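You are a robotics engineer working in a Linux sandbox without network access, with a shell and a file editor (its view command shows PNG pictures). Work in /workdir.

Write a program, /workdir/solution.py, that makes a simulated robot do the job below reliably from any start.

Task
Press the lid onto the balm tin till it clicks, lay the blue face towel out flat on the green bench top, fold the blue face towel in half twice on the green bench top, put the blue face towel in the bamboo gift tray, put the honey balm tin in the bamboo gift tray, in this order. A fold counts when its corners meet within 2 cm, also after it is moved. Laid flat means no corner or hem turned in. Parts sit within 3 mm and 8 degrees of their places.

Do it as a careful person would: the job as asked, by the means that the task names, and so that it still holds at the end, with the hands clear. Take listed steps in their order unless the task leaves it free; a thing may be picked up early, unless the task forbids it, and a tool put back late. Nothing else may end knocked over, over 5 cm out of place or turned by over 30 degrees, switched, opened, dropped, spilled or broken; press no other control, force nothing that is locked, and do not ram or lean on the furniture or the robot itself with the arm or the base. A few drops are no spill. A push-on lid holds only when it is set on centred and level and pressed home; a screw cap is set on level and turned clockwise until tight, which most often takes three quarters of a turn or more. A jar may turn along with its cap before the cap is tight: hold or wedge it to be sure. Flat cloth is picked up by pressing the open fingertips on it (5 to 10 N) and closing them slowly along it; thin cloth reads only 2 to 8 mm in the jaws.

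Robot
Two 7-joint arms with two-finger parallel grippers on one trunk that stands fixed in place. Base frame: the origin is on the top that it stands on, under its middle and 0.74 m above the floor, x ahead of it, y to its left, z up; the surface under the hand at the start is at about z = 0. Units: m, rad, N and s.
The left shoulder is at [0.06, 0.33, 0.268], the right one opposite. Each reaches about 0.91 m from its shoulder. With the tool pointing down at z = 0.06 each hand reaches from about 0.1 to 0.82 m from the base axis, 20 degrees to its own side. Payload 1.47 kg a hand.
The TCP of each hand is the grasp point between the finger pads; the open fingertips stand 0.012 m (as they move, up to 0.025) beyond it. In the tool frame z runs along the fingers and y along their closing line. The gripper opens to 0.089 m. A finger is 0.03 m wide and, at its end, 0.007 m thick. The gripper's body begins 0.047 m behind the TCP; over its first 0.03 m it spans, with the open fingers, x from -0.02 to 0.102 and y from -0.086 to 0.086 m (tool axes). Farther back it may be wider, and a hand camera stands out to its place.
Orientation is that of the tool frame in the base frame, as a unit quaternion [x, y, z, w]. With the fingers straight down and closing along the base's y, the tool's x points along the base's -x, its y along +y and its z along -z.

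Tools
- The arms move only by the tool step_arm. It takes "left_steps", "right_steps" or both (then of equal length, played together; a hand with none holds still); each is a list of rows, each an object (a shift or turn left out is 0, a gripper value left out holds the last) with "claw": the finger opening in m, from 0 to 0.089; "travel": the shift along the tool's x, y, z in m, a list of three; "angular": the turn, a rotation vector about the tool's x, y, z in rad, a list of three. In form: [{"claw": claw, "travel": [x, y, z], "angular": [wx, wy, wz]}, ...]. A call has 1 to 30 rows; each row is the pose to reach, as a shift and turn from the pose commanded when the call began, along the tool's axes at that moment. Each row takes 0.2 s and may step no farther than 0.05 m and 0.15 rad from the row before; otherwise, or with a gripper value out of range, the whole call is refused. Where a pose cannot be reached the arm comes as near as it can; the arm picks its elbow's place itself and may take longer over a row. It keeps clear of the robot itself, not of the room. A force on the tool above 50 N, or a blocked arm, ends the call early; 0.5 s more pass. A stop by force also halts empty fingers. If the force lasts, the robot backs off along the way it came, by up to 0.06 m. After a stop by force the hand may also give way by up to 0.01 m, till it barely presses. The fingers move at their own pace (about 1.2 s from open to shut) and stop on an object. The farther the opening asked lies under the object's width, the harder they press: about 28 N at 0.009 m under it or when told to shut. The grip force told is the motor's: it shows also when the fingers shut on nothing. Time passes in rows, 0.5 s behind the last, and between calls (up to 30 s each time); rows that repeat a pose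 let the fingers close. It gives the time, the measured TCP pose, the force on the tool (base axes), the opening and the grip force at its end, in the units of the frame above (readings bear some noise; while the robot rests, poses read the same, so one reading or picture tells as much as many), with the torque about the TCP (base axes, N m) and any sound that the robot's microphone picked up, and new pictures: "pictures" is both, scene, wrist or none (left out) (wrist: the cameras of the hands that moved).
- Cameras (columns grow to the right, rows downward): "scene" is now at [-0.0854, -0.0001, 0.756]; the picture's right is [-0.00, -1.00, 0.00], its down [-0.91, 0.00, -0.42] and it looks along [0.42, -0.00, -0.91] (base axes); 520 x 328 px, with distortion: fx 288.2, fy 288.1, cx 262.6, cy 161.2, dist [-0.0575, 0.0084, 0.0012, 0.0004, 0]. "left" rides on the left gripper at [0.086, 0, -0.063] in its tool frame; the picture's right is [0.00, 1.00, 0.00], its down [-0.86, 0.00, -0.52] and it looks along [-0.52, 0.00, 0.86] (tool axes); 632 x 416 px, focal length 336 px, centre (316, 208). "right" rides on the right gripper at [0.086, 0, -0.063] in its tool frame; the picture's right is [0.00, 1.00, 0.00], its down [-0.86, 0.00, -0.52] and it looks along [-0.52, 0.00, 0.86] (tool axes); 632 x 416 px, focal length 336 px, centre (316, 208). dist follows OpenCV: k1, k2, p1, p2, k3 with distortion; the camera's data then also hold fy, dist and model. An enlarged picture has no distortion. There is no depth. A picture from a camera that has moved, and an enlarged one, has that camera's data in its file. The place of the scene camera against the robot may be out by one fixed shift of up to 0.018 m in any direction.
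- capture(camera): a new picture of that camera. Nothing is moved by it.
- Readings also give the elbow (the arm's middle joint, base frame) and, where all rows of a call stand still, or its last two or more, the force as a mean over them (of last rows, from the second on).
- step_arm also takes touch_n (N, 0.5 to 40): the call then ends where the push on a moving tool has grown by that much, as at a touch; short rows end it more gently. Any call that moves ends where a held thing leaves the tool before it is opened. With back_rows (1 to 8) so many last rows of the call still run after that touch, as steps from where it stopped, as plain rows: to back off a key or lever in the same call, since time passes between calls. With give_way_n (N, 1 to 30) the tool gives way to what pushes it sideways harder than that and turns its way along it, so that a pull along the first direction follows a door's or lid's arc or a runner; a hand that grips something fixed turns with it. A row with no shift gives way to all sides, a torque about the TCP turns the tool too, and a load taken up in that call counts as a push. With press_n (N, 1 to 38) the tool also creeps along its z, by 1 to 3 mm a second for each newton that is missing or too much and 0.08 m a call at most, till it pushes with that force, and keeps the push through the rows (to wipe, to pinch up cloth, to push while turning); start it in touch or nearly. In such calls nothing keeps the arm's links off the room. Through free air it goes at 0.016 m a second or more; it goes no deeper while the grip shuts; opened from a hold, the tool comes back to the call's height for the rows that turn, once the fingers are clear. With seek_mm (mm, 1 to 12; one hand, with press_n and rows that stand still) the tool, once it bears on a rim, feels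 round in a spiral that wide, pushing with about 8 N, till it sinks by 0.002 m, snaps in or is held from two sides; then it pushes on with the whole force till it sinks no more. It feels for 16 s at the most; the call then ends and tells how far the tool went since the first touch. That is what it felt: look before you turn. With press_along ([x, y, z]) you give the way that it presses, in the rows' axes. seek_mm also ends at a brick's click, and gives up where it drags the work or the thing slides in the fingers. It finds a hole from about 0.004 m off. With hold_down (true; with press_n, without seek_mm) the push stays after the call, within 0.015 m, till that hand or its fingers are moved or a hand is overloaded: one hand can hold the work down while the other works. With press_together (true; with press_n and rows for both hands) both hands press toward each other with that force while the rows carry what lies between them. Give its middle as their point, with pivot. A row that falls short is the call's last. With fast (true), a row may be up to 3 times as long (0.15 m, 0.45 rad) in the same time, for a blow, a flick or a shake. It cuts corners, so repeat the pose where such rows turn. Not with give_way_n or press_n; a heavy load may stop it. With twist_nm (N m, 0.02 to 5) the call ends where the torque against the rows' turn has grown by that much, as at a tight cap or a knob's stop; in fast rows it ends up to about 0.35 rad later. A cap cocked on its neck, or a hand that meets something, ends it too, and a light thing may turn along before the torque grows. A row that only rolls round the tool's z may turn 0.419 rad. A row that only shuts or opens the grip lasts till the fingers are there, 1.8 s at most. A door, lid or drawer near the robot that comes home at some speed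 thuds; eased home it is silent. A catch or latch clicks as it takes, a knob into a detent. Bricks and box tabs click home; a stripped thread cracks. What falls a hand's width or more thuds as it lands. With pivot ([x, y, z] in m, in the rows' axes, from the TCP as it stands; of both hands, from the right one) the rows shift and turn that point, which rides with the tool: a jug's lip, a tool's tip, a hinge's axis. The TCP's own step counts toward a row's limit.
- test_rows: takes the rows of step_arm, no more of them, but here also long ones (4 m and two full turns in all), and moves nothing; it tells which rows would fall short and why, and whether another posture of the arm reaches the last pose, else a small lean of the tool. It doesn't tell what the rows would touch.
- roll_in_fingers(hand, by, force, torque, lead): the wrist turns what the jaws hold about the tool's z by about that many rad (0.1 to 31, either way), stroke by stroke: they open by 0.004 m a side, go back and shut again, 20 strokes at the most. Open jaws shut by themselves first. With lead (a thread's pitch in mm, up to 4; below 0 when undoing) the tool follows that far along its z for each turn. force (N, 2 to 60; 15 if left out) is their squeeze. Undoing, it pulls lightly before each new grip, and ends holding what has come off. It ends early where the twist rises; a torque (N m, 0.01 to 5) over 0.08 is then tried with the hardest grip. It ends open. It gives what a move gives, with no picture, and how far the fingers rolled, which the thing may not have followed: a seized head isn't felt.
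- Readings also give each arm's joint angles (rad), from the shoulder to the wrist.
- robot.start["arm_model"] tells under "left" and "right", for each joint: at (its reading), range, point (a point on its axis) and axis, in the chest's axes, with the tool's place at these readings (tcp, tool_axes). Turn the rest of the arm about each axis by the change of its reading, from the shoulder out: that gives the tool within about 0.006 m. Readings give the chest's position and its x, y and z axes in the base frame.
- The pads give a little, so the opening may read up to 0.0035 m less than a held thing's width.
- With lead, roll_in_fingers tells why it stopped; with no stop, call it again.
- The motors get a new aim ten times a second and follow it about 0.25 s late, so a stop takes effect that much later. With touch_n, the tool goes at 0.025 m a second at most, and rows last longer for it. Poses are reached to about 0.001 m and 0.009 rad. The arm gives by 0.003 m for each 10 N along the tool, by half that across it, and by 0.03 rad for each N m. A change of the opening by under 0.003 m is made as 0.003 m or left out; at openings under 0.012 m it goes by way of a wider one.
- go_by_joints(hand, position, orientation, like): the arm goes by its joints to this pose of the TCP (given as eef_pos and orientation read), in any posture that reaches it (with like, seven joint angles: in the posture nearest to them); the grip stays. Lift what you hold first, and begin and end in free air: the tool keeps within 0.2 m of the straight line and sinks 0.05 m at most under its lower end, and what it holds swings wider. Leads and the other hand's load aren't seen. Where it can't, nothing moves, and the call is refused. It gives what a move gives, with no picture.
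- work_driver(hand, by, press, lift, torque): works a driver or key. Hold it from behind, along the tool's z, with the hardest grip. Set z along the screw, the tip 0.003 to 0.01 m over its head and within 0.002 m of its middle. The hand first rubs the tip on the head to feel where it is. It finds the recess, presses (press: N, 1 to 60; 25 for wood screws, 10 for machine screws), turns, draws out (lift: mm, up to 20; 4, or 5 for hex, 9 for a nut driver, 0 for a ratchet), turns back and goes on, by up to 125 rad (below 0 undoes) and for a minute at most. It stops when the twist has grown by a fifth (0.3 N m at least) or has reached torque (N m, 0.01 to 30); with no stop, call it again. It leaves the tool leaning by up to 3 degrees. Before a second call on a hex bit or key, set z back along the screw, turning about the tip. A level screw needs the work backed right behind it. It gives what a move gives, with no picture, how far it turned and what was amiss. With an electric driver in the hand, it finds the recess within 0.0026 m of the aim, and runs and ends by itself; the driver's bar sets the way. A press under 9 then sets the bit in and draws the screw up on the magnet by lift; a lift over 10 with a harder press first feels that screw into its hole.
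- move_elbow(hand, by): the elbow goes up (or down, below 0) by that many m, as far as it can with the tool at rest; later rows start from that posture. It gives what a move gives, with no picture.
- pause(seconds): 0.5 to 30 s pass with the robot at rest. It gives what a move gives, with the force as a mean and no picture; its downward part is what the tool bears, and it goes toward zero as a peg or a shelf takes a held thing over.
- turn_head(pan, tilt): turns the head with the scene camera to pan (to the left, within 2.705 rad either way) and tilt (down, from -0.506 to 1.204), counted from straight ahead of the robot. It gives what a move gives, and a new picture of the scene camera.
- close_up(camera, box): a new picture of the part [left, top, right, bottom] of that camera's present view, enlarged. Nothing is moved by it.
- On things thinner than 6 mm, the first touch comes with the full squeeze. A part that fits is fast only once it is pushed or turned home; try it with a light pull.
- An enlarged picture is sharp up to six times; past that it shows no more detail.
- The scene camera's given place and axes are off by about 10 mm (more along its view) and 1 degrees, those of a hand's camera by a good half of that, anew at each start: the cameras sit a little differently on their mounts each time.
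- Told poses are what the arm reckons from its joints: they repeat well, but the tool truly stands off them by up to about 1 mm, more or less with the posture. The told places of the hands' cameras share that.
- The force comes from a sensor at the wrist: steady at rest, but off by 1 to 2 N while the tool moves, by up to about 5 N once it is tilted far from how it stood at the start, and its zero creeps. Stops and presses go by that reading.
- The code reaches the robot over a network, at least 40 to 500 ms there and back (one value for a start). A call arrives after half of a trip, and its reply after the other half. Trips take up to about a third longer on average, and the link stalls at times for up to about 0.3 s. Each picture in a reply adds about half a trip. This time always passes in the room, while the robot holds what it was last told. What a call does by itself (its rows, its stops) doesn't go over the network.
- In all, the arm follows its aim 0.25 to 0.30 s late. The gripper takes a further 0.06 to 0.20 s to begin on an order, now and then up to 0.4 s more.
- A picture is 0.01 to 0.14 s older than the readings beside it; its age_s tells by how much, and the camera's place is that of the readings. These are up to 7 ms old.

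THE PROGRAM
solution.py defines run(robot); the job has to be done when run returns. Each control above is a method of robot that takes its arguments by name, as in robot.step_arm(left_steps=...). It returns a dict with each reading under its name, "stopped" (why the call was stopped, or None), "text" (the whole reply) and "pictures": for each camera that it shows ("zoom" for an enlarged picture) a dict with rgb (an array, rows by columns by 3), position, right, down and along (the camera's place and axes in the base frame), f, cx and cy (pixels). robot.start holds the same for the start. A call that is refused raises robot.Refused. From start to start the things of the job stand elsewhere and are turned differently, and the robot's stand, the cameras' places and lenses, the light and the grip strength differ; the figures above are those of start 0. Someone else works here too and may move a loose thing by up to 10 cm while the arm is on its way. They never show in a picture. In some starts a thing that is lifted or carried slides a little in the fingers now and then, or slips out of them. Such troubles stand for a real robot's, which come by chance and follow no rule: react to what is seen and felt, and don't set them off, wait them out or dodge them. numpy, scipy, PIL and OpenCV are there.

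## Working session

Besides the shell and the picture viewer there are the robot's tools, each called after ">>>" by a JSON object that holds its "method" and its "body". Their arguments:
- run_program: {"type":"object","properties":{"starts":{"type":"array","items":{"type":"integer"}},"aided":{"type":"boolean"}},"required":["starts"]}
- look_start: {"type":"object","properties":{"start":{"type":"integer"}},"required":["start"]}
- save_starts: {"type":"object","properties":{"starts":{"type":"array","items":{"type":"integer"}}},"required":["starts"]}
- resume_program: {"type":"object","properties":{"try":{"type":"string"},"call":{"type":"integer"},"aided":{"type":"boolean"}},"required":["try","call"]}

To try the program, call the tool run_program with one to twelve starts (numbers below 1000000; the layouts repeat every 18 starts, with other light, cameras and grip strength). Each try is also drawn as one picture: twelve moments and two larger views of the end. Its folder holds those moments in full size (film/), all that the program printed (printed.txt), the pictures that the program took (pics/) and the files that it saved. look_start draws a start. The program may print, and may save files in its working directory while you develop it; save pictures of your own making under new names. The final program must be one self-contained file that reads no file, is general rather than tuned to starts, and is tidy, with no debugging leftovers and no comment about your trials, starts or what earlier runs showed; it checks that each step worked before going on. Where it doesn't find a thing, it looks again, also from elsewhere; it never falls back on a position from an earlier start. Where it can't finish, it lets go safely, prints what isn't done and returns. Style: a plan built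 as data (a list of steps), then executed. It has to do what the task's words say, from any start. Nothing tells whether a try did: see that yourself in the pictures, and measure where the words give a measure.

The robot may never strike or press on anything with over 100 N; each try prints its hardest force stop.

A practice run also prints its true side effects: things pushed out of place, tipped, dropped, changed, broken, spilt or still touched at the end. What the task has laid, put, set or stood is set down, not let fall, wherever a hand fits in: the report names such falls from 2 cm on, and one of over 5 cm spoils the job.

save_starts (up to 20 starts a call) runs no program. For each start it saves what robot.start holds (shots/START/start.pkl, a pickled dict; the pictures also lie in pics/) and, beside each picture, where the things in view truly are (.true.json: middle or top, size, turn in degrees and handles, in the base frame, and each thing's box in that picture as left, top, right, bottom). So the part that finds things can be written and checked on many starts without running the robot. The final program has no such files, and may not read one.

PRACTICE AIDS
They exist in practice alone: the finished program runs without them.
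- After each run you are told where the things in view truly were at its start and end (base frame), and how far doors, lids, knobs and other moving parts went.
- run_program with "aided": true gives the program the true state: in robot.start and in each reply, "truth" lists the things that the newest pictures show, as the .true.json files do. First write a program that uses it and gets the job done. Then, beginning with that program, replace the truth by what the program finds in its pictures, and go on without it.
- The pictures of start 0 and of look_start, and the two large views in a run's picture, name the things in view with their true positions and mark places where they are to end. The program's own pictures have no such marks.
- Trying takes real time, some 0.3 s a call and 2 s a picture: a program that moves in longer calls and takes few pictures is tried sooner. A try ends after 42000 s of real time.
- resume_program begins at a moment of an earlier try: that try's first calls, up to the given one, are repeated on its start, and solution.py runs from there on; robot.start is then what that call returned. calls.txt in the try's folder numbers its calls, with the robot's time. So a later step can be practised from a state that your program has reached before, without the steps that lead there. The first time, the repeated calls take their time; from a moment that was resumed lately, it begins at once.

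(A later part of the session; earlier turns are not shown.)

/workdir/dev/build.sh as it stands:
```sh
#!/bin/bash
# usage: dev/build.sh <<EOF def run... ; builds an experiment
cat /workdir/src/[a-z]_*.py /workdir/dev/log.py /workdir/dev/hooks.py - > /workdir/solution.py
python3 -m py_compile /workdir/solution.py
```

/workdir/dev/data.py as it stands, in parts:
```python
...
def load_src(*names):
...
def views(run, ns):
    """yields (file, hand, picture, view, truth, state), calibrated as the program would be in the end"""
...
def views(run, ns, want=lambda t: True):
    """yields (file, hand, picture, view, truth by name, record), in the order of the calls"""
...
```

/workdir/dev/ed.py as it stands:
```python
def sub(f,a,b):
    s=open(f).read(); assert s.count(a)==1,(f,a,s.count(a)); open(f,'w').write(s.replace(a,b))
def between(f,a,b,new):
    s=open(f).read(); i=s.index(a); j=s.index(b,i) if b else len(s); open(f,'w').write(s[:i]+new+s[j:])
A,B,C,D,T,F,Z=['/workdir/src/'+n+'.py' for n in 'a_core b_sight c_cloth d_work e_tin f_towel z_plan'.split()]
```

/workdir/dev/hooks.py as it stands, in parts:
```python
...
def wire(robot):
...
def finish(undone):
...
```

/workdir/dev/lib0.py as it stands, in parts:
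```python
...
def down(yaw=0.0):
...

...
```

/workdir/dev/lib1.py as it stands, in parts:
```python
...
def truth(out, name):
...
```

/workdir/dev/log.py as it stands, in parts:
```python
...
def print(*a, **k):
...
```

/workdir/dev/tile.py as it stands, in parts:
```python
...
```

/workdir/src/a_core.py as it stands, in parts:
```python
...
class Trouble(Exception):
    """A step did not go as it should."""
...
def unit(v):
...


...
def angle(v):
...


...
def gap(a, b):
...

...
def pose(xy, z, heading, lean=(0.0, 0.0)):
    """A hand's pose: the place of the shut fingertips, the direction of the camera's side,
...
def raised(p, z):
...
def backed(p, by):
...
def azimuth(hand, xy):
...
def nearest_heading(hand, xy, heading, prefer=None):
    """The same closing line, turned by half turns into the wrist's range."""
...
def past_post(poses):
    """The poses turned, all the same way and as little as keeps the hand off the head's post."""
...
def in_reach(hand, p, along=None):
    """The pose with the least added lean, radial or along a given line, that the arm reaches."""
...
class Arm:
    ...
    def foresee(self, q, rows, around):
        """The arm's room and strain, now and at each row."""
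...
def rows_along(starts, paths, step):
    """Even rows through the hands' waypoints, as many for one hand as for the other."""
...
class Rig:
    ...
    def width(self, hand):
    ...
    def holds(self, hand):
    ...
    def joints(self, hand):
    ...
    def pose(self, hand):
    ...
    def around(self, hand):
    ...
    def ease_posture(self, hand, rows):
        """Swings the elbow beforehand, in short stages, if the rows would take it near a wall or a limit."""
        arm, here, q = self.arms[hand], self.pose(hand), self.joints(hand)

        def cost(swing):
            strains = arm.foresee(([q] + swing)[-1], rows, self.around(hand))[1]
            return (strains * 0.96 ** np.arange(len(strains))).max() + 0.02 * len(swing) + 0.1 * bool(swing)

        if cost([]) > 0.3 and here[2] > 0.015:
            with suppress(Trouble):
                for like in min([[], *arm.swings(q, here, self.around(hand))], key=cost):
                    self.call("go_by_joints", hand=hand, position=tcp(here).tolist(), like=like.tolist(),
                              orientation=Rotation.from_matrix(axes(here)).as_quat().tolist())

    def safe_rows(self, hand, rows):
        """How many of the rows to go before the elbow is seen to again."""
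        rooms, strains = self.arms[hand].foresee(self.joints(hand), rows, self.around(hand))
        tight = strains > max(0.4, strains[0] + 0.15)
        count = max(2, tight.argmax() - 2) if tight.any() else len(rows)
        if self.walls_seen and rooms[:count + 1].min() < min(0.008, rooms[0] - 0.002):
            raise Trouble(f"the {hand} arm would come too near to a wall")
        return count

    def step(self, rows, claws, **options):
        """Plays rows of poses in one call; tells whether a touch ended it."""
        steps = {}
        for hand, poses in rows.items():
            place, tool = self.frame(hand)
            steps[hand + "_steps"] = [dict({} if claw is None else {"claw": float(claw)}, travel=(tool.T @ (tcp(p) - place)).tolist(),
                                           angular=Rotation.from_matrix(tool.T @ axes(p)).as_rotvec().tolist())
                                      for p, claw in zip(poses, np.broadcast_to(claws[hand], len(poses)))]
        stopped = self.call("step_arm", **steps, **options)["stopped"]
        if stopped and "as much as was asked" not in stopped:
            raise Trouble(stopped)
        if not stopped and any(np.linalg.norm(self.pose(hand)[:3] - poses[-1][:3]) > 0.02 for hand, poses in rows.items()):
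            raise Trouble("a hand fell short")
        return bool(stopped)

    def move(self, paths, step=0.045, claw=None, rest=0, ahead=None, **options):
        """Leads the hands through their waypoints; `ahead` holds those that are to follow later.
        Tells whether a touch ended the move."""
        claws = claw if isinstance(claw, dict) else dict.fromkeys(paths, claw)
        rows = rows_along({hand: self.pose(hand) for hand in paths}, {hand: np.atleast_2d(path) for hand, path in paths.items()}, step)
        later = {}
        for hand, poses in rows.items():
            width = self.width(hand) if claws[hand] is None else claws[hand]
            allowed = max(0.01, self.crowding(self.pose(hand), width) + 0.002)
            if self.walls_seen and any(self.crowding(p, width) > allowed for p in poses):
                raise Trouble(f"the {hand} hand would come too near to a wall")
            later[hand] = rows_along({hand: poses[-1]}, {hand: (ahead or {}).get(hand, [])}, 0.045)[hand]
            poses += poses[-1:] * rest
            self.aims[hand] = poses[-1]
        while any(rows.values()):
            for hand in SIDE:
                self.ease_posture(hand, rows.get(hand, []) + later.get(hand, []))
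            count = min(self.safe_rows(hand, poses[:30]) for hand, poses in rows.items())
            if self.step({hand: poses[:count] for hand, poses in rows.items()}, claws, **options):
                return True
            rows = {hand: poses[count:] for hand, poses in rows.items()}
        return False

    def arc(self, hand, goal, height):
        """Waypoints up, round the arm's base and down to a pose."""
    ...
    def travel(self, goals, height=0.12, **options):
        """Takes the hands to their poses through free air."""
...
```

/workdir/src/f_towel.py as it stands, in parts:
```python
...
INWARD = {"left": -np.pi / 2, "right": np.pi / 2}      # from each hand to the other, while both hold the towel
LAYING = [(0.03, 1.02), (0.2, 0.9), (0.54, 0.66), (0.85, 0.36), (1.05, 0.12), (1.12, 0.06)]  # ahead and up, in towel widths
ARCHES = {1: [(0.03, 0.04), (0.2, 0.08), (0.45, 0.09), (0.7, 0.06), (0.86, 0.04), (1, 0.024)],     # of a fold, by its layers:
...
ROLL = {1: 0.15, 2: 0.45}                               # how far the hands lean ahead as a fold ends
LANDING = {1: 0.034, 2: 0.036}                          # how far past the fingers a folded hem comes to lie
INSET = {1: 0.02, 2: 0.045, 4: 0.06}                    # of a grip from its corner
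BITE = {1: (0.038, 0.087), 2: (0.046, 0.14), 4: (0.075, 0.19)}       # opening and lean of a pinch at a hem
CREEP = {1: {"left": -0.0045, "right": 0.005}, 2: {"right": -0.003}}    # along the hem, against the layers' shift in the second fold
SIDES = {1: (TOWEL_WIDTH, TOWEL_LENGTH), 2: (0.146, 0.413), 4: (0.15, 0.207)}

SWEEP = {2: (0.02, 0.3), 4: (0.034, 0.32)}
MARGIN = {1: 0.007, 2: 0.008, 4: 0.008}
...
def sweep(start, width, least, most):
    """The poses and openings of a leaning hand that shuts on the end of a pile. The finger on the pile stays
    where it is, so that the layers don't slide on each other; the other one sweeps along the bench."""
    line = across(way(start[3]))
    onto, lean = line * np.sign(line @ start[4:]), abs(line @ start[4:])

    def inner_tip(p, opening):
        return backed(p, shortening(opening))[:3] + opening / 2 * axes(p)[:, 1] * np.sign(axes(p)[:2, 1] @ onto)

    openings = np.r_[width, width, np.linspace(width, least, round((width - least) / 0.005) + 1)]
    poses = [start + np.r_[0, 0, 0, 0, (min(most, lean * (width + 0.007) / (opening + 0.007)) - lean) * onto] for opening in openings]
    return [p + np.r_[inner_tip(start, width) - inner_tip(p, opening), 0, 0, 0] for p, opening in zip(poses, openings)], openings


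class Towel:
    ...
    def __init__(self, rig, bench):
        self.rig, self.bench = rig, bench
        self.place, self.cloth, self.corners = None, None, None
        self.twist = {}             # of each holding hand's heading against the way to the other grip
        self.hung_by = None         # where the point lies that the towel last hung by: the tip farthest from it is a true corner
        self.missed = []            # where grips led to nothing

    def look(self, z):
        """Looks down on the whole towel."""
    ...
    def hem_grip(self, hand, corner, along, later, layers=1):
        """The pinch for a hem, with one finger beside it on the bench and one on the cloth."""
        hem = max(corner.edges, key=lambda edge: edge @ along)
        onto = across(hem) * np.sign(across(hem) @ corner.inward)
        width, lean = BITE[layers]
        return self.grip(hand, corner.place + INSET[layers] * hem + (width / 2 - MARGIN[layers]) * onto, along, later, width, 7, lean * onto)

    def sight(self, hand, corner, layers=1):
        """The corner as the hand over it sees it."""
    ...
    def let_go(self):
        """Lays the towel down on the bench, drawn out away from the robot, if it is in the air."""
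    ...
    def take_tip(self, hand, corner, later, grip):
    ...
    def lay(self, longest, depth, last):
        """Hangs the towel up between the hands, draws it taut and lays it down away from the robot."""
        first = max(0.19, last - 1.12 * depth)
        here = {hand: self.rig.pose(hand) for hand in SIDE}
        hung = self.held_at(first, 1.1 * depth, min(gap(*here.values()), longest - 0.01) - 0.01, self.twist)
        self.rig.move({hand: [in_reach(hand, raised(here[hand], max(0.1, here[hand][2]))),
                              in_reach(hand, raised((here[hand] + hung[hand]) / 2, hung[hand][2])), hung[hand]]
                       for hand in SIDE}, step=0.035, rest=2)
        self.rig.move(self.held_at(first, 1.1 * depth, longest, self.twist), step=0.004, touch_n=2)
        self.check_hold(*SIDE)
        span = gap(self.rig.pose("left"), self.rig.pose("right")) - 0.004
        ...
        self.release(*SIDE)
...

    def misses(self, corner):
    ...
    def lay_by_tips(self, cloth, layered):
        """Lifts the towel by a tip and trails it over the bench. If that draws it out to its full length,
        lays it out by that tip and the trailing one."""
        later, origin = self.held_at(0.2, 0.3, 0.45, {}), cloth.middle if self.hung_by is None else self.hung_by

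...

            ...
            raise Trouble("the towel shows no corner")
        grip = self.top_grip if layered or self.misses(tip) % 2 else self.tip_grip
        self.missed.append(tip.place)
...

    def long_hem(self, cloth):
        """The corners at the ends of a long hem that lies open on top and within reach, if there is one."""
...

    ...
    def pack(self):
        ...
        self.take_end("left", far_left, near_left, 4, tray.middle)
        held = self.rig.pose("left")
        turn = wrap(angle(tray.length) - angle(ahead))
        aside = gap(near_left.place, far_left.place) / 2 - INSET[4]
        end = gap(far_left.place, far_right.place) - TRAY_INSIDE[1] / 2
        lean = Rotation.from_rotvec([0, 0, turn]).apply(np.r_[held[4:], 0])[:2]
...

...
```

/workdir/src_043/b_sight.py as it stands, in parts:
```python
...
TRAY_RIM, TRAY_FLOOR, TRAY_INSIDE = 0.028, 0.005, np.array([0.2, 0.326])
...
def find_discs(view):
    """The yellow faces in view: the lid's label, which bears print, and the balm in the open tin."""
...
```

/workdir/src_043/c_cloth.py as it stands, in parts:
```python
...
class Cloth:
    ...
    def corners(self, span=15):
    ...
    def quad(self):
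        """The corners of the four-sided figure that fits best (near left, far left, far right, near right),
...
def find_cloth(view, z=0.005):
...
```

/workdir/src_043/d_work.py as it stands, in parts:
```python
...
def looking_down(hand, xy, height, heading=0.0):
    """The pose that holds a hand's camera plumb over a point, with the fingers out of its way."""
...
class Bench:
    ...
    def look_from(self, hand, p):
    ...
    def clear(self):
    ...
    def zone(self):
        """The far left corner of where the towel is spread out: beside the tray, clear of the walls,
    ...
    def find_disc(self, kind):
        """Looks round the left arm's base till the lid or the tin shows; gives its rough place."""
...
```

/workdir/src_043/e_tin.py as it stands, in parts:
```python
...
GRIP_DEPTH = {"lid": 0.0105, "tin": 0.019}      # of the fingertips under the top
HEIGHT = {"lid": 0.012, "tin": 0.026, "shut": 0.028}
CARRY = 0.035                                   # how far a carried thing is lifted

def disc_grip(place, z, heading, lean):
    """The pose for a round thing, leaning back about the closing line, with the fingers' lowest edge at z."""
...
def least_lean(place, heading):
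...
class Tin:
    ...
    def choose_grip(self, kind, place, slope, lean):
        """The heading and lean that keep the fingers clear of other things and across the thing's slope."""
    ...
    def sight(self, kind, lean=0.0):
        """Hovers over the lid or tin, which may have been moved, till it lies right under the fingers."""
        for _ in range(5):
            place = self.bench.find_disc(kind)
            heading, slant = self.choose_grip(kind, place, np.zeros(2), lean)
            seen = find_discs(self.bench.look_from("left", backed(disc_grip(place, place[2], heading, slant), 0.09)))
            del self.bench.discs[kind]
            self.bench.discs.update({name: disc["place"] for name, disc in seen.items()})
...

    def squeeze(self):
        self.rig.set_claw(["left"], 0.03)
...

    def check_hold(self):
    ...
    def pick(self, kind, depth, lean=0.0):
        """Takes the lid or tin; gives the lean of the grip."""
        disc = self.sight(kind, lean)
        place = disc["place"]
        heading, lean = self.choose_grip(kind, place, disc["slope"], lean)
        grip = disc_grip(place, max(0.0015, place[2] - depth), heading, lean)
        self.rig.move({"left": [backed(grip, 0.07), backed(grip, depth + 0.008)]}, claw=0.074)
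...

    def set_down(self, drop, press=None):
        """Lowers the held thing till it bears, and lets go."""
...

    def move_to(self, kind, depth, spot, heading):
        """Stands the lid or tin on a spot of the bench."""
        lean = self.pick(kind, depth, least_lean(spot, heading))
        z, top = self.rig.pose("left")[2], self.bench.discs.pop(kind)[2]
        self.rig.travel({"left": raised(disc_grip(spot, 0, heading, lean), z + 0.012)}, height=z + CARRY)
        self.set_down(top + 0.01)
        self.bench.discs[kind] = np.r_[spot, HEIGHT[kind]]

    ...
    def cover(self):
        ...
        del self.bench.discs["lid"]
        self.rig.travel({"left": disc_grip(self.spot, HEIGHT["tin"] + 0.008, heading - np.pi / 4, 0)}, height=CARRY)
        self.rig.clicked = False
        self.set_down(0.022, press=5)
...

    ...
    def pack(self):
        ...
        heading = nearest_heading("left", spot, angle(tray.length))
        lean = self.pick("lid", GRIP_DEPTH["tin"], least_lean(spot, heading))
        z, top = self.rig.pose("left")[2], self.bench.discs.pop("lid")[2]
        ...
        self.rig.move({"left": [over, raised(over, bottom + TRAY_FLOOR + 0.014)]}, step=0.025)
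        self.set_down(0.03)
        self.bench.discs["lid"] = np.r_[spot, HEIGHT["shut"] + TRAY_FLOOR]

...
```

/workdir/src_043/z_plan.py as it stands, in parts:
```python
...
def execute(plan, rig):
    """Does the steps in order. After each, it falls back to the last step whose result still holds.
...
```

```bash
cd /workdir && cat dev/at.py | head -30; cat > dev/t_trail.py <<'EOF'
import sys; sys.path.insert(0,'/workdir/dev')
from data import *
ns=load_src(); np.set_printoptions(precision=3,suppress=True)
fs=[]
for run in sys.argv[1:]:
    def want(t):
        s=t['state']; return 'left' in t['cams'] and s['right_width']<0.03 and abs(s['right_eef_pos'][2]-0.27)<0.02 and s['left_eef_pos'][2]>0.2
    for f,h,p,v,T,t in views(run,ns,want):
        c=ns['find_cloth'](v); R=np.array(t['state']['right_eef_pos'])
        tip=max(c.corners() if c else [],key=lambda c:c.place[1],default=None)
        d=None if tip is None else tip.place[1]-R[1]
        o=np.array(T['blue face towel']['own_corners']) if 'blue face towel' in T else np.zeros((4,3))
        if d is None or d<0.29:
            fs.append(f); print(f,'w %.1f'%(1e3*t['state']['right_width']),d and round(d,3),tip and round(tip.opening,2),'corner dist',np.sort(np.linalg.norm(o-R+[0,0,.025],axis=1)))
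open('/workdir/v/list.txt','w').write(' '.join(fs))
EOF
python3 dev/t_trail.py runs/041_start{57,62} runs/042_start{77,80,82,84,85,87} runs/045_start{93,98}
```

```text
#!/usr/bin/env python3
"""at.py run n... : picture files of the calls numbered n in log.txt"""
import sys,json,glob,os,numpy as np
def files(run):
    T=[json.loads(l) for l in open(run+'/truth.jsonl')]
    P=[f for f in sorted(glob.glob(run+'/pics/*.png'),key=lambda f:int(os.path.basename(f).split('_')[0])) if not os.path.basename(f).startswith('000') and os.path.exists(f[:-4]+'.json')]
    out={};i=0
    for t in T:
        for cam,pos in t['cams'].items():
            for j in range(i,len(P)):
                if P[j].endswith(cam+'.png') and np.abs(np.array(json.load(open(P[j][:-4]+'.json'))['position'])-pos).max()<1e-6:
                    out[t['n']]=(P[j],t); i=j+1; break
    return out
if __name__=='__main__':
    F=files(sys.argv[1])
    for n in sys.argv[2:]:
        print(F[max(k for k in F if k<=int(n))][0],end=' ')
runs/041_start57/pics/030_left.png w 7.2 0.245 1.62 corner dist [0.028 0.17  0.252 0.347]
runs/041_start57/pics/057_left.png w 7.2 0.225 1.38 corner dist [0.051 0.098 0.307 0.338]
runs/041_start57/pics/084_left.png w 6.8 0.234 1.58 corner dist [0.034 0.203 0.263 0.338]
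runs/041_start57/pics/110_left.png w 6.8 0.266 1.55 corner dist [0.027 0.123 0.262 0.359]
runs/041_start62/pics/030_left.png w 10.9 0.167 1.52 corner dist [0.053 0.165 0.235 0.294]
runs/041_start62/pics/056_left.png w 6.5 0.229 1.57 corner dist [0.019 0.216 0.255 0.334]
runs/041_start62/pics/079_left.png w 5.2 0.26 1.44 corner dist [0.038 0.154 0.248 0.35 ]
runs/042_start77/pics/097_left.png w 7.1 0.278 1.62 corner dist [0.038 0.194 0.249 0.368]
runs/042_start77/pics/337_left.png w 5.3 0.23 1.75 corner dist [0.042 0.051 0.289 0.304]
runs/042_start80/pics/146_left.png w 8.0 0.114 1.58 corner dist [0.014 0.021 0.148 0.248]
runs/042_start80/pics/167_left.png w 10.4 0.101 1.07 corner dist [0.015 0.091 0.219 0.248]
runs/042_start80/pics/188_left.png w 8.4 0.188 1.49 corner dist [0.027 0.193 0.242 0.288]
runs/042_start80/pics/211_left.png w 13.6 0.118 1.57 corner dist [0.052 0.102 0.142 0.273]
runs/042_start82/pics/101_left.png w 8.4 0.243 1.6 corner dist [0.034 0.18  0.248 0.344]
runs/042_start84/pics/104_left.png w 6.7 0.256 1.59 corner dist [0.037 0.19  0.248 0.355]
runs/042_start84/pics/256_left.png w 6.4 0.273 1.55 corner dist [0.038 0.108 0.319 0.338]
runs/042_start84/pics/297_left.png w 6.1 0.197 1.99 corner dist [0.078 0.122 0.305 0.312]
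runs/042_start85/pics/093_left.png w 6.7 0.271 1.61 corner dist [0.037 0.188 0.251 0.366]
runs/042_start85/pics/203_left.png w 3.8 0.247 1.63 corner dist [0.046 0.064 0.29  0.328]
runs/042_start85/pics/335_left.png w 6.7 0.21 1.53 corner dist [0.075 0.087 0.304 0.317]
runs/042_start87/pics/123_left.png w 7.3 0.255 1.6 corner dist [0.035 0.181 0.249 0.355]
runs/042_start87/pics/215_left.png w 3.6 0.263 1.86 corner dist [0.039 0.058 0.276 0.293]
runs/042_start87/pics/242_left.png w 7.3 0.223 1.63 corner dist [0.048 0.073 0.253 0.276]
runs/042_start87/pics/270_left.png w 8.7 0.22 1.56 corner dist [0.044 0.117 0.288 0.327]
runs/042_start87/pics/302_left.png w 8.4 0.24 1.56 corner dist [0.045 0.091 0.261 0.34 ]
runs/042_start87/pics/330_left.png w 7.3 0.253 1.72 corner dist [0.044 0.226 0.282 0.329]
runs/042_start87/pics/360_left.png w 5.9 0.209 1.61 corner dist [0.066 0.115 0.292 0.301]
runs/042_start87/pics/386_left.png w 6.7 0.255 1.85 corner dist [0.04  0.106 0.266 0.332]
runs/045_start93/pics/097_left.png w 6.0 0.246 1.61 corner dist [0.029 0.15  0.267 0.346]
runs/045_start98/pics/124_left.png w 10.5 0.141 1.94 corner dist [0.052 0.165 0.234 0.277]
runs/045_start98/pics/150_left.png w 8.8 0.115 0.98 corner dist [0.019 0.035 0.193 0.229]
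runs/045_start98/pics/173_left.png w 8.5 None None corner dist [0.027 0.071 0.231 0.234]
runs/045_start98/pics/198_left.png w 6.5 0.182 1.52 corner dist [0.036 0.201 0.235 0.289]
runs/045_start98/pics/224_left.png w 6.5 0.231 1.58 corner dist [0.033 0.241 0.245 0.337]
runs/045_start98/pics/251_left.png w 8.0 0.192 0.71 corner dist [0.008 0.047 0.3   0.306]
runs/045_start98/pics/276_left.png w 10.7 0.166 1.68 corner dist [0.072 0.091 0.278 0.282]
runs/045_start98/pics/302_left.png w 6.7 0.28 1.57 corner dist [0.019 0.241 0.244 0.368]
```

```bash
cd /workdir && grep -n "put the tin in the tray" -A400 runs/045_start91/log.txt | grep -v "go_by_joints" | cut -c1-200 | head -24; W=400 python3 dev/tile.py v/a.png 4 $(python3 dev/at.py runs/045_start91 172 182 184 187 190 195 200 205 210 215 220 225)
```

```text
107:put the tin in the tray
108-[172] t=366.3 real=920 sight lid [0.31  0.462 0.03 ] [ 0.003 -0.024]
109-      balm tin lid [0.31, 0.462, 0.022] tilt 0
110-   [176] step_arm stopped in row 5 (left hand): the held thing left the tool; the commanded pose is now the measured one []
111-  trouble: stopped in row 5 (left hand): the held thing left the tool; the commanded pose is now the measured one
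112-[184] t=387.0 real=938 sight lid [0.31  0.41  0.034] [-0.136 -0.717]
113-      balm tin lid [0.309, 0.418, 0.027] tilt 86
114-[186] t=391.4 real=941 packed True
115-   OWN packed [[0.558, 0.438, 0.009], [0.546, 0.448, 0.013], [0.55, 0.447, 0.018], [0.555, 0.433, 0.024]] open 0.26 top 0.042 max h 17 3d 21
116:put the tin in the tray
118-[215] t=461.9 real=995 sight lid [0.31  0.411 0.033] [-0.112 -0.717]
119-      balm tin lid [0.309, 0.418, 0.027] tilt 86
120-  trouble: the lid is not where it showed
121-[274] t=608.4 real=1110 packed True
122-   OWN packed [[0.558, 0.438, 0.009], [0.546, 0.448, 0.013], [0.55, 0.447, 0.018], [0.555, 0.433, 0.024]] open 0.26 top 0.042 max h 17 3d 21
123:put the tin in the tray
125-  trouble: the lid is not where it showed
126-  trouble: the lid is not where it showed
127-[400] t=898.1 real=1311 packed True
128-   OWN packed [[0.558, 0.438, 0.009], [0.546, 0.448, 0.013], [0.55, 0.447, 0.018], [0.555, 0.433, 0.024]] open 0.26 top 0.042 max h 17 3d 21
129-   OWN end [[0.558, 0.438, 0.009], [0.546, 0.448, 0.013], [0.55, 0.447, 0.018], [0.555, 0.433, 0.024]] open 0.26 top 0.042 max h 17 3d 21
130:UNDONE ['put the tin in the tray', 'take the hands clear'] real 1312
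```

View /workdir/v/a.png

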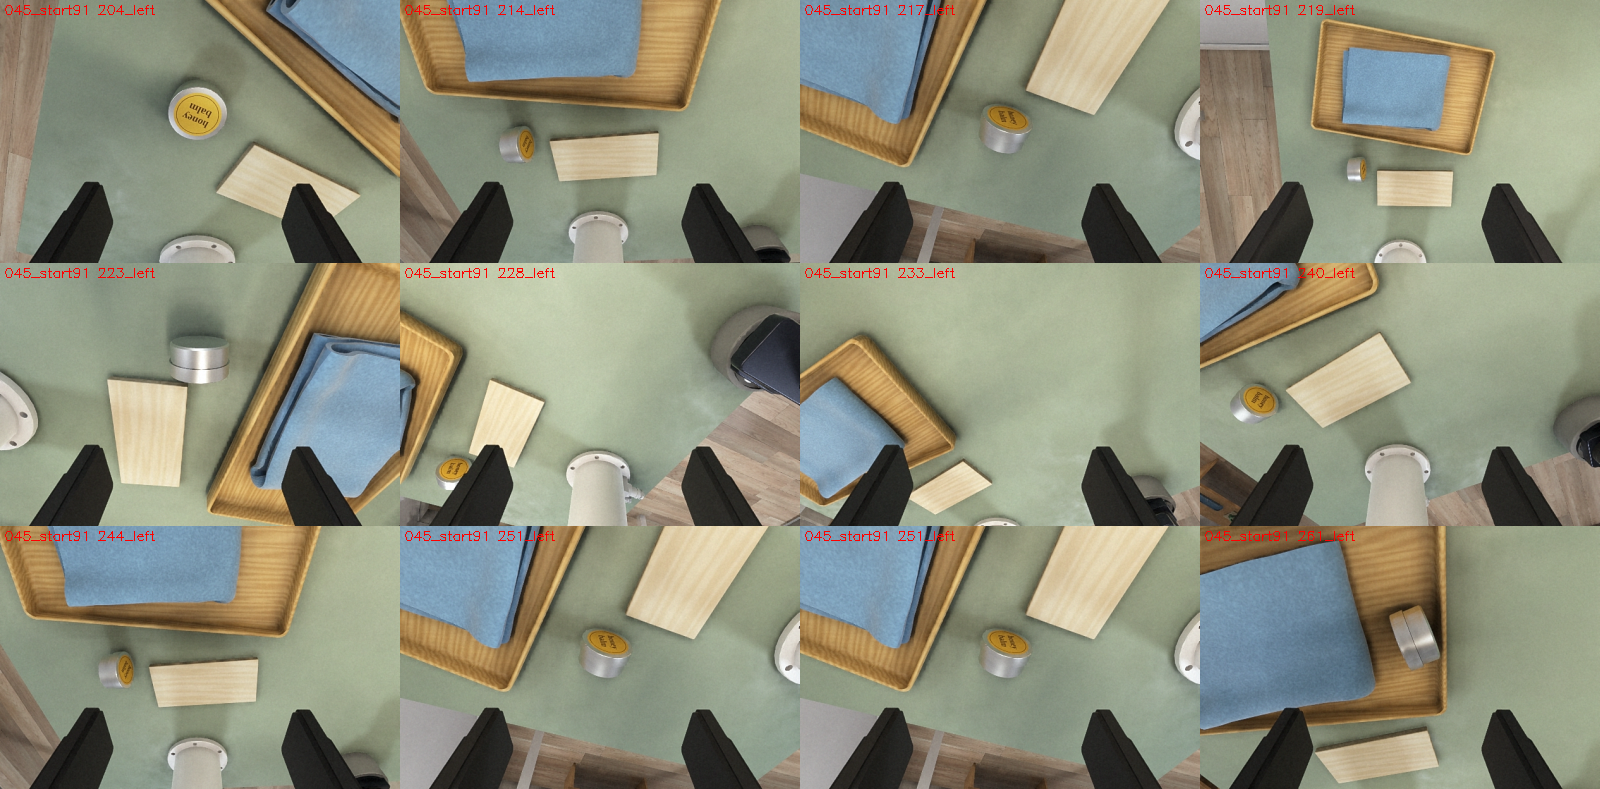

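```bash
cd /workdir && cat > dev/slips.py <<'EOF'
import sys,json,os,numpy as np
np.set_printoptions(precision=3,suppress=True,linewidth=200)
for run in sys.argv[1:]:
    if not os.path.exists(run+'/rows.jsonl'): continue
    S=[json.loads(l) for l in open(run+'/state.jsonl')]; T=[json.loads(l) for l in open(run+'/truth.jsonl')]
    for i,s in enumerate(S[1:],1):
        a,b=S[i-1]['state'],s['state']
        lost=0.046<a['left_width']<0.06 and a['left_gripper_force']>10 and (b['left_width']<0.045 or 'left the tool' in str(s['stopped']))
        if lost:
            def seen(ts):
                o={}
                for t in ts:
                    for x in t['truth']:
                        if 'tin' in x['name']: o[x['name'][-3:]]=(x['centre'],x.get('tilt'))
                return o
            print(run[5:],s['n'],s['name'],s['rows'],str(s['stopped'])[:18],'from',np.array(a['left_eef_pos']),'to',np.array(b['left_eef_pos']),'w',a['left_width'],b['left_width'],'g',a['left_gripper_force'],b['left_gripper_force'],'dt %.1f'%(b['clock']-a['clock']))
            print('      before',seen([t for t in T if t['n']<s['n']][-2:]),'\n      after ',seen([t for t in T if t['n']>s['n']][:2][::-1]))
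EOF
python3 dev/slips.py runs/04[25]*
```

```text
045_start100 244 step_arm 26 stopped in row 5 ( from [0.286 0.557 0.032] to [0.288 0.523 0.071] w 0.0539 0.0299 g 22.9 0.0 dt 1.5
      before {'lid': ([0.285, 0.556, 0.022], 0), 'tin': ([0.285, 0.556, 0.013], 0)} 
      after  {'lid': ([0.289, 0.545, 0.022], 0), 'tin': ([0.289, 0.545, 0.013], 0)}
045_start103 18 step_arm 26 stopped in row 5 ( from [0.226 0.118 0.036] to [0.254 0.143 0.071] w 0.0507 0.0299 g 28.3 0.0 dt 1.5
      before {'lid': ([0.139, 0.221, 0.006], 0), 'tin': ([0.226, 0.119, 0.022], 0)} 
      after  {'lid': ([0.139, 0.221, 0.006], 0), 'tin': ([0.242, 0.12, 0.022], 0)}
045_start103 28 step_arm 20 stopped in row 5 ( from [0.243 0.121 0.032] to [0.28  0.161 0.067] w 0.0504 0.0299 g 27.6 0.0 dt 1.6
      before {'lid': ([0.139, 0.221, 0.006], 0), 'tin': ([0.242, 0.12, 0.022], 0)} 
      after  {'lid': ([0.139, 0.221, 0.006], 0), 'tin': ([0.271, 0.131, 0.022], 0)}
045_start90 19 step_arm 14 stopped in row 14  from [0.285 0.231 0.033] to [0.306 0.464 0.061] w 0.0503 0.0296 g 28.3 0.0 dt 3.3
      before {'lid': ([0.208, 0.346, 0.013], 16), 'tin': ([0.287, 0.231, 0.022], 0)} 
      after  {'lid': ([0.208, 0.346, 0.013], 16), 'tin': ([0.276, 0.428, 0.013], 0)}
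045_start91 176 step_arm 20 stopped in row 5 ( from [0.309 0.462 0.033] to [0.318 0.429 0.071] w 0.054 0.0304 g 28.0 1.1 dt 1.7
      before {'lid': ([0.31, 0.462, 0.022], 0), 'tin': ([0.31, 0.462, 0.013], 0)} 
      after  {'lid': ([0.309, 0.418, 0.027], 86), 'tin': ([0.308, 0.427, 0.026], 86)}
```

```bash
cd /workdir && cat > dev/t_packed.py <<'EOF'
import sys,re; sys.path.insert(0,'/workdir/dev')
from data import *
ns=load_src(); np.set_printoptions(precision=0,suppress=True)
fs=[]
for run in sys.argv[1:]:
    log=open(run+'/log.txt').read()
    N={int(m[1]):m[2] for m in re.finditer(r'\[(\d+)\] \S+ \S+ (packed|lies_in 4)',log)}
    N={n:k for n,k in N.items() if n==min(a for a,b in N.items() if b==k)}
    for f,h,p,v,T,t in views(run,ns,lambda t:t['n'] in N):
        c=ns['find_cloth'](v,0.018 if N[t['n']]=='packed' else 0.014); q,m=c.quad(); o=np.array(T['blue face towel']['own_corners'])
        d=np.linalg.norm(o[:,None,:2]-o[None,:,:2],axis=-1).max()
        print(run[5:],N[t['n']][:6],'sides',1e3*np.linalg.norm(np.roll(q,-1,0)-q,axis=1),'misfit %.0f'%(1e3*m),'spread %.0f'%(1e3*d))
        if N[t['n']]=='packed': fs.append(f)
open('/workdir/v/list.txt','w').write(' '.join(fs))
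EOF
python3 dev/t_packed.py runs/045* 2>&1 | sort -k2,2 -s; python3 - <<'EOF'
import cv2,numpy as np
fs=open('/workdir/v/list.txt').read().split()
ims=[]
for f in fs:
    im=cv2.imread('/workdir/'+f)[70:290,170:470]; im=cv2.resize(im,None,fx=1.3,fy=1.3,interpolation=cv2.INTER_CUBIC); cv2.putText(im,f.split('/')[1],(4,14),0,.5,(0,0,255),1); ims.append(im)
while len(ims)%4: ims.append(ims[0]*0)
cv2.imwrite('/workdir/v/a.png',np.vstack([np.hstack(ims[i:i+4]) for i in range(0,len(ims),4)]))
EOF
```

```text
045_start100 lies_i sides [150. 214. 151. 203.] misfit 5 spread 16
045_start101 lies_i sides [149. 214. 151. 201.] misfit 8 spread 17
045_start103 lies_i sides [147. 213. 150. 204.] misfit 6 spread 14
045_start105 lies_i sides [154. 207. 152. 204.] misfit 7 spread 15
045_start106 lies_i sides [149. 212. 149. 202.] misfit 5 spread 17
045_start107 lies_i sides [152. 213. 152. 204.] misfit 6 spread 18
045_start90 lies_i sides [148. 208. 152. 204.] misfit 4 spread 9
045_start91 lies_i sides [148. 211. 152. 201.] misfit 7 spread 14
045_start95 lies_i sides [152. 206. 150. 202.] misfit 5 spread 11
045_start96 lies_i sides [150. 215. 146. 208.] misfit 6 spread 14
045_start100 packed sides [147. 202. 145. 203.] misfit 7 spread 17
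045_start101 packed sides [148. 208. 145. 205.] misfit 10 spread 21
045_start103 packed sides [150. 198. 147. 203.] misfit 4 spread 14
045_start105 packed sides [148. 207. 154. 199.] misfit 11 spread 23
045_start106 packed sides [146. 214. 147. 205.] misfit 10 spread 25
045_start107 packed sides [149. 209. 150. 201.] misfit 10 spread 22
045_start90 packed sides [145. 198. 148. 201.] misfit 6 spread 25
045_start91 packed sides [147. 207. 147. 200.] misfit 7 spread 17
045_start95 packed sides [146. 219. 146. 200.] misfit 7 spread 46
045_start96 packed sides [143. 208. 147. 202.] misfit 6 spread 27
```

View /workdir/v/a.png

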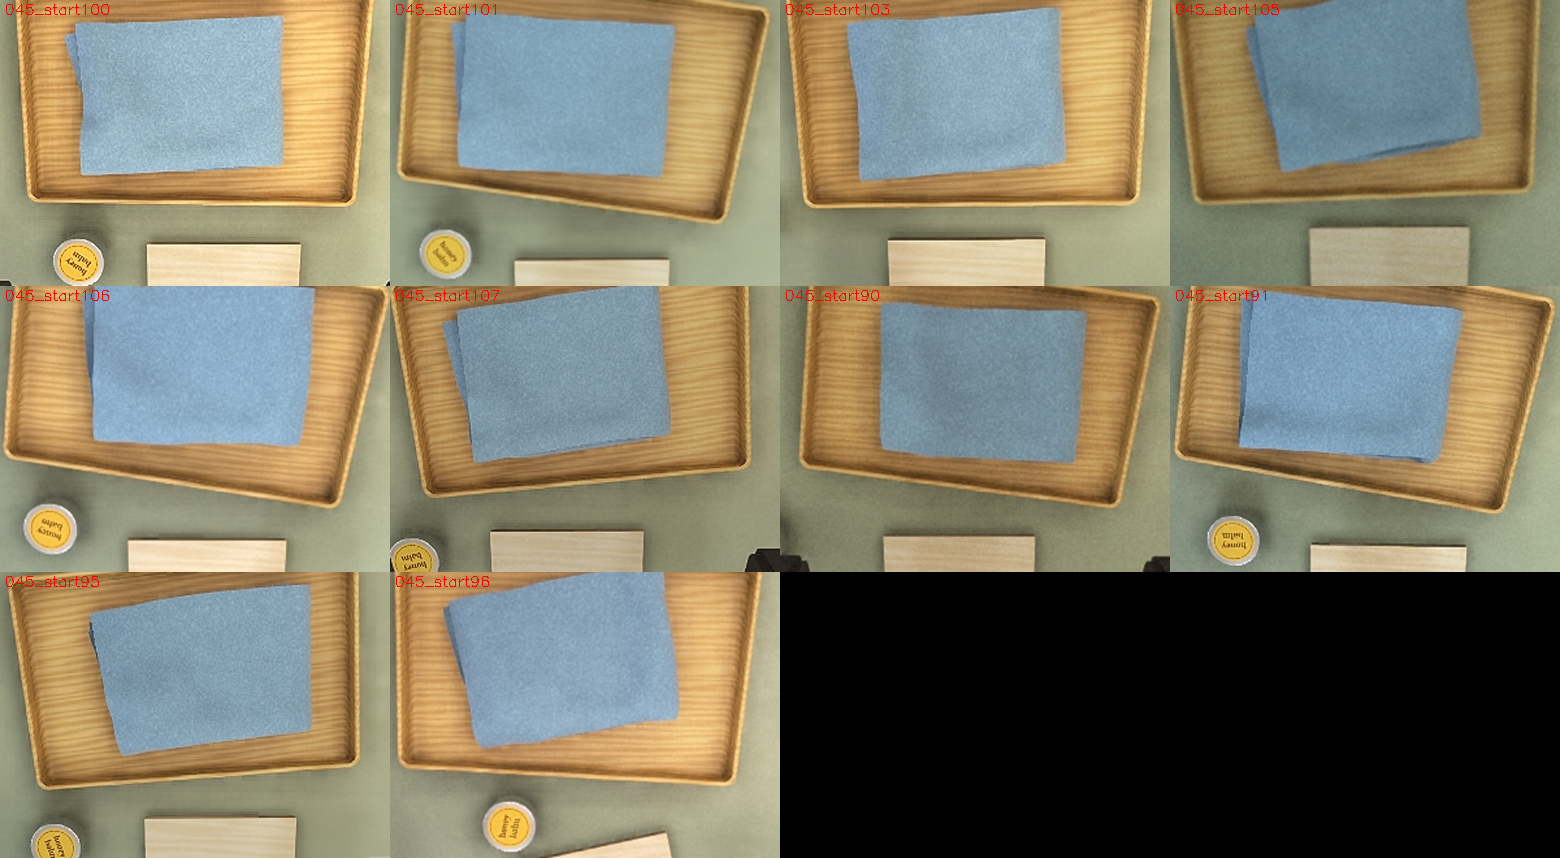

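```bash
cd /workdir && python3 - <<'EOF'
exec(open('dev/ed.py').read())
# finer rows near walls
between(A,'''    def safe_rows(self, hand, rows):''','''    def step(self, rows''','''    def safe_rows(self, hand, rows):
        """How many of the rows to go before the elbow is seen to again."""
        rooms, strains = self.arms[hand].foresee(self.joints(hand), rows, self.around(hand))
        tight = np.r_[strains[1:] > max(0.4, strains[0] + 0.15), True].argmax()
        close = np.r_[(rooms[1:] < min(0.015, rooms[0] - 0.002)) & self.walls_seen, True].argmax()
        return min(close, len(rows) if tight == len(rows) else max(2, tight - 1))

''')
sub(A,'''            count = min(self.safe_rows(hand, poses[:30]) for hand, poses in rows.items())
            if self.step({hand: poses[:count] for hand, poses in rows.items()}, claws, **options):
                return True
            rows = {hand: poses[count:] for hand, poses in rows.items()}
''','''            while not (count := min(self.safe_rows(hand, poses[:30]) for hand, poses in rows.items())):
                if all(np.abs(poses[0] - self.pose(hand)).max() < 0.012 for hand, poses in rows.items()):
                    raise Trouble("an arm would come too near to a wall")
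                rows = {hand: [(self.pose(hand) + poses[0]) / 2] + poses for hand, poses in rows.items()}
            if self.step({hand: poses[:count] for hand, poses in rows.items()}, claws, **options):
                return True
            rows = {hand: poses[count:] for hand, poses in rows.items()}
''')
sub(A,'''if cost([]) > 0.3 and here[2] > 0.015:''','''if cost([]) > 0.3 and here[2] > 0.011:''')

# flattening
between(F,'''        grip = self.top_grip if layered or self.misses(tip) % 2''','''    def long_hem(self, cloth):''','''        self.rounds += 1
        self.missed.append(tip.place)
        start = self.bench.zone() - [0.2, 0.02]
        self.take_tip("right", tip, {"right": pose(start, 0.49, INWARD["right"])}, self.top_grip if layered or self.rounds % 3 == 0 else self.tip_grip)
        for lower in (0, 0.14):
            tip = self.trail([pose(start - [0, by], z - lower, INWARD["right"] + self.twist["right"]) for by, z in TRAILING])
            if tip and tip.place[1] - self.rig.pose("right")[1] > 0.205:
                self.take_tip("left", tip, later, self.tip_grip)
                self.hung_by = self.lay(0.47, 0.24, self.bench.zone()[0] - 0.045)
                return
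        self.let_go()

    def trail(self, poses):
        """Hangs the towel from the right hand and draws it along the bench; gives the tip that trails."""
        here, poses = self.rig.pose("right"), [in_reach("right", p) for p in poses]
        rising = [raised(here, max(here[2], 0.12)), raised((here + poses[0]) / 2, poses[0][2] - 0.09)]
        self.rig.move({"right": [in_reach("right", p) for p in rising] + poses[:1]}, rest=3, ahead={"right": poses})
        self.rig.move({"right": poses}, step=0.035)
        self.check_hold("right")
        cloth = find_cloth(self.bench.look_from("left", looking_down("left", poses[0][:2] - [0, 0.02], 0.33)))
        return max(cloth.corners() if cloth else [], key=lambda c: c.place[1], default=None)

''')
sub(F,'''        """Lifts the towel by a tip and trails it over the bench. If that draws it out to its full length,
        lays it out by that tip and the trailing one."""''','''        """Lifts the towel by a tip, trails it over the bench and lays it out by that tip and the trailing one."""''')
sub(F,'''LAYING = [''','''TRAILING = [(0, 0.49), (0.08, 0.435), (0.25, 0.355), (0.37, 0.245)]                           # to the right and up
LAYING = [''')
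sub(F,'''        self.missed = []            # where grips led to nothing
''','''        self.missed = []            # where grips led to nothing
        self.rounds = 0             # by tips in a row
''')
sub(F,'''        self.hung_by = None

    def flat''','''        self.hung_by, self.rounds = None, 0

    def flat''')
sub(F,'''min(gap(*here.values()), longest - 0.01) - 0.01''','''min(np.linalg.norm((here["left"] - here["right"])[:3]), longest - 0.01) - 0.01''')

# pile pinches
sub(F,'''2: (0.046, 0.14), 4: (0.075, 0.19)}''','''2: (0.046, 0.135), 4: (0.088, 0.13)}''')
sub(F,'''SWEEP = {2: (0.02, 0.3), 4: (0.034, 0.32)}''','''SWEEP = {2: (0.02, 0.3), 4: (0.032, 0.32)}
PUSH = {1: 7, 2: 7, 4: 10}''')
sub(F,'''along, later, width, 7, lean * onto)''','''along, later, width, PUSH[layers], lean * onto)''')
sub(F,'''openings = np.r_[width, width, np.linspace''','''openings = np.r_[[width] * 3, np.linspace''')
sub(F,'''LANDING = {1: 0.034, 2: 0.036}''','''LANDING = {1: 0.032, 2: 0.033}''')
sub(F,'''CREEP = {1: {"left": -0.0045, "right": 0.005}, 2: {"right": -0.003}}''','''CREEP = {1: {"left": -0.006, "right": 0.0065}, 2: {"right": 0.002}}''')
sub(F,'''        held = self.rig.pose("left")
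        turn =''','''        if self.rig.width("left") < 0.0155:
            raise Trouble("the left hand doesn't hold all four layers")
        held = self.rig.pose("left")
        turn =''')
sub(F,'''far_right.place) - TRAY_INSIDE[1] / 2''','''far_right.place) - TRAY_INSIDE[1] / 2 - 0.03''')

# low carry
sub(T,'''CARRY = 0.035                                   # how far a carried thing is lifted''','''BOARD_TOP = 0.01''')
sub(T,'''    def set_down(self, drop, press=None):''','''    def carry(self, goal, standing):
        """Takes the held thing to a pose, no higher than what lies on the way calls for.
        `standing` is the hand's height at which the thing would stand on the bench."""
        places = rows_along({"left": self.rig.pose("left")}, {"left": self.rig.arc("left", goal, 0)}, 0.02)["left"]
        tops = [TRAY_RIM for p in places if self.bench.tray.holds(p, -0.045)]
        tops += [disc[2] for disc in self.bench.discs.values() for p in places if gap(p, disc) < 0.075]
        self.rig.travel({"left": goal}, height=standing + max([BOARD_TOP] + tops) + 0.009, step=0.03)

    def lift(self, kind, depth, spot, heading):
        """Takes the lid or tin; gives the hand's pose that would stand it on a spot of the bench."""
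        lean = self.pick(kind, depth, least_lean(spot, heading))
        height = self.bench.discs.pop(kind)[2] - HEIGHT["shut" if self.fast else kind]
        return raised(disc_grip(spot, 0, heading, lean), self.rig.pose("left")[2] - max(0, height))

    def set_down(self, drop, press=None):''')
sub(T,'''        lean = self.pick(kind, depth, least_lean(spot, heading))
        z, top = self.rig.pose("left")[2], self.bench.discs.pop(kind)[2]
        self.rig.travel({"left": raised(disc_grip(spot, 0, heading, lean), z + 0.012)}, height=z + CARRY)
        self.set_down(top + 0.01)
''','''        down = self.lift(kind, depth, spot, heading)
        self.carry(raised(down, down[2] + 0.019), down[2])
        self.set_down(0.04)
''')
sub(T,'''        self.rig.travel({"left": disc_grip(self.spot, HEIGHT["tin"] + 0.008, heading - np.pi / 4, 0)}, height=CARRY)
''','''        self.carry(disc_grip(self.spot, HEIGHT["tin"] + 0.008, heading - np.pi / 4, 0), self.rig.pose("left")[2])
''')
between(T,'''        lean = self.pick("lid", GRIP_DEPTH["tin"], least_lean(spot, heading))''','''        self.set_down(0.03)''','''        down = self.lift("lid", GRIP_DEPTH["tin"], spot, heading)
        self.carry(in_reach("left", pose(front, down[2] + 0.019, heading)), down[2])
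        over = raised(down, down[2] + TRAY_RIM + 0.01)
        self.rig.move({"left": [raised(self.rig.pose("left"), over[2]), over, raised(down, down[2] + TRAY_FLOOR + 0.012)]}, step=0.025)
''')
EOF
sed -n '/def carry/,/def centre/p' src/e_tin.py; python3 --version
```

```text
    def carry(self, goal, standing):
        """Takes the held thing to a pose, no higher than what lies on the way calls for.
        `standing` is the hand's height at which the thing would stand on the bench."""
        places = rows_along({"left": self.rig.pose("left")}, {"left": self.rig.arc("left", goal, 0)}, 0.02)["left"]
        tops = [TRAY_RIM for p in places if self.bench.tray.holds(p, -0.045)]
        tops += [disc[2] for disc in self.bench.discs.values() for p in places if gap(p, disc) < 0.075]
        self.rig.travel({"left": goal}, height=standing + max([BOARD_TOP] + tops) + 0.009, step=0.03)

    def lift(self, kind, depth, spot, heading):
        """Takes the lid or tin; gives the hand's pose that would stand it on a spot of the bench."""
        lean = self.pick(kind, depth, least_lean(spot, heading))
        height = self.bench.discs.pop(kind)[2] - HEIGHT["shut" if self.fast else kind]
        return raised(disc_grip(spot, 0, heading, lean), self.rig.pose("left")[2] - max(0, height))

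    def set_down(self, drop, press=None):
        """Lowers the held thing till it bears, and lets go."""
        self.check_hold()
        here = self.rig.pose("left")
        if not self.rig.move({"left": raised(here, here[2] - drop)}, step=0.0025, touch_n=2):
            raise Trouble("nothing bore the thing that was set down")
        self.check_hold()
        if press:
            self.rig.call("step_arm", left_steps=[{}] * 4, press_n=press)
        self.rig.set_claw(["left"], self.rig.width("left") + 0.022)

    def move_to(self, kind, depth, spot, heading):
        """Stands the lid or tin on a spot of the bench."""
        down = self.lift(kind, depth, spot, heading)
        self.carry(raised(down, down[2] + 0.019), down[2])
        self.set_down(0.04)
        self.bench.discs[kind] = np.r_[spot, HEIGHT[kind]]

    def centre(self, spot, z, heading):
Python 3.13.15
```

```bash
cd /workdir && python3 - <<'EOF'
exec(open('dev/ed.py').read())
sub(T,'''        self.carry(raised(down, down[2] + 0.019), down[2])
        self.set_down(0.04)
''','''        self.carry(raised(down, max(down[2] + 0.019, self.rig.pose("left")[2] + 0.01)), down[2])
        self.set_down(0.045)
''')
sub(T,'''        height = self.bench.discs.pop(kind)[2] - HEIGHT["shut" if self.fast else kind]
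''','''        height = self.bench.discs.pop(kind)[2] - HEIGHT["shut" if self.fast else kind]
        if self.fast:
            self.bench.discs.clear()
''')
sub(T,'''        for _ in range(5):
            place = self.bench.find_disc(kind)
            heading, slant = self.choose_grip(kind, place, np.zeros(2), lean)
            seen = find_discs(self.bench.look_from("left", backed(disc_grip(place, place[2], heading, slant), 0.09)))
''','''        for turn in (0, 0, 0, 1.2, -1.2):
            place = self.bench.find_disc(kind)
            heading, slant = self.choose_grip(kind, place, np.zeros(2), lean)
            over = backed(disc_grip(place, place[2], azimuth("left", place) + turn if turn else heading, slant), 0.09)
            seen = find_discs(self.bench.look_from("left", past_post([in_reach("left", over)])[0]))
''')
sub(T,'''    def squeeze(self):''','''    def lay_flat(self, disc):
        """Nudges a lid or tin that leans steeply or stands on its rim, so that it lies flat again."""
        place, side = disc["place"], unit(disc["slope"])
        heading = nearest_heading("left", place, angle(side))
        start, end = (in_reach("left", pose(place[:2] + by * side, place[2] + 0.01, heading)) for by in (0.04, -0.012))
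        self.rig.travel({"left": raised(start, 0.08)}, claw=0.0, rest=3)
        self.rig.move({"left": [start, end]}, step=0.005, touch_n=3)

    def squeeze(self):''')
sub(T,'''        place = disc["place"]
        heading, lean = self.choose_grip(kind, place, disc["slope"], lean)
''','''        if np.linalg.norm(disc["slope"]) > 0.5:
            self.lay_flat(disc)
            disc = self.sight(kind, lean)
        place = disc["place"]
        heading, lean = self.choose_grip(kind, place, disc["slope"], lean)
''')
EOF
cat > dev/tin_run.py <<'EOF'
def run(robot):
    r, plan, b, t, w = wire(robot)
    t.fast = True
    finish(execute([plan[0]] + plan[-2:], r))
EOF
dev/build.sh < dev/tin_run.py; python3 dev/mock.py 0 3 2>&1 | tail -20 | cut -c1-250; sed -n 178,186p runs/045_start91/calls.txt
```

```text
(0.693, -0.49) min room 0.027 post 0.051 other 0.222 mean room,post,calls,gbj,held,cpu [ 0.04  0.08  0.26 98.33 29.33  9.33  7.07]
(0.643, -0.49) min room 0.039 post 0.067 other 0.316 mean room,post,calls,gbj,held,cpu [ 0.05  0.09  0.33 94.33 26.67  4.33  6.69]
(0.643, -0.54) min room 0.040 post 0.081 other 0.360 mean room,post,calls,gbj,held,cpu [ 0.04  0.12  0.38 91.   11.67  3.33  5.81]
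(0.693, -0.59) min room 0.037 post 0.134 other 0.289 mean room,post,calls,gbj,held,cpu [ 0.05  0.14  0.32 90.   12.33  1.33  4.2 ]
(0.593, -0.69) min room 0.050 post 0.102 other 0.213 mean room,post,calls,gbj,held,cpu [ 0.05  0.11  0.24 95.   18.33  4.67  5.03]
(0.693, -0.79) min room 0.067 post 0.104 other 0.252 mean room,post,calls,gbj,held,cpu [ 0.07  0.11  0.26 93.67 27.   11.33  5.26]
178 377.0 s step_arm
179 378.3 s step_arm
180 379.9 s step_arm
181 382.6 s step_arm
182 382.9 s capture
183 387.0 s step_arm
184 387.3 s capture
185 391.4 s step_arm
186 391.7 s capture
```

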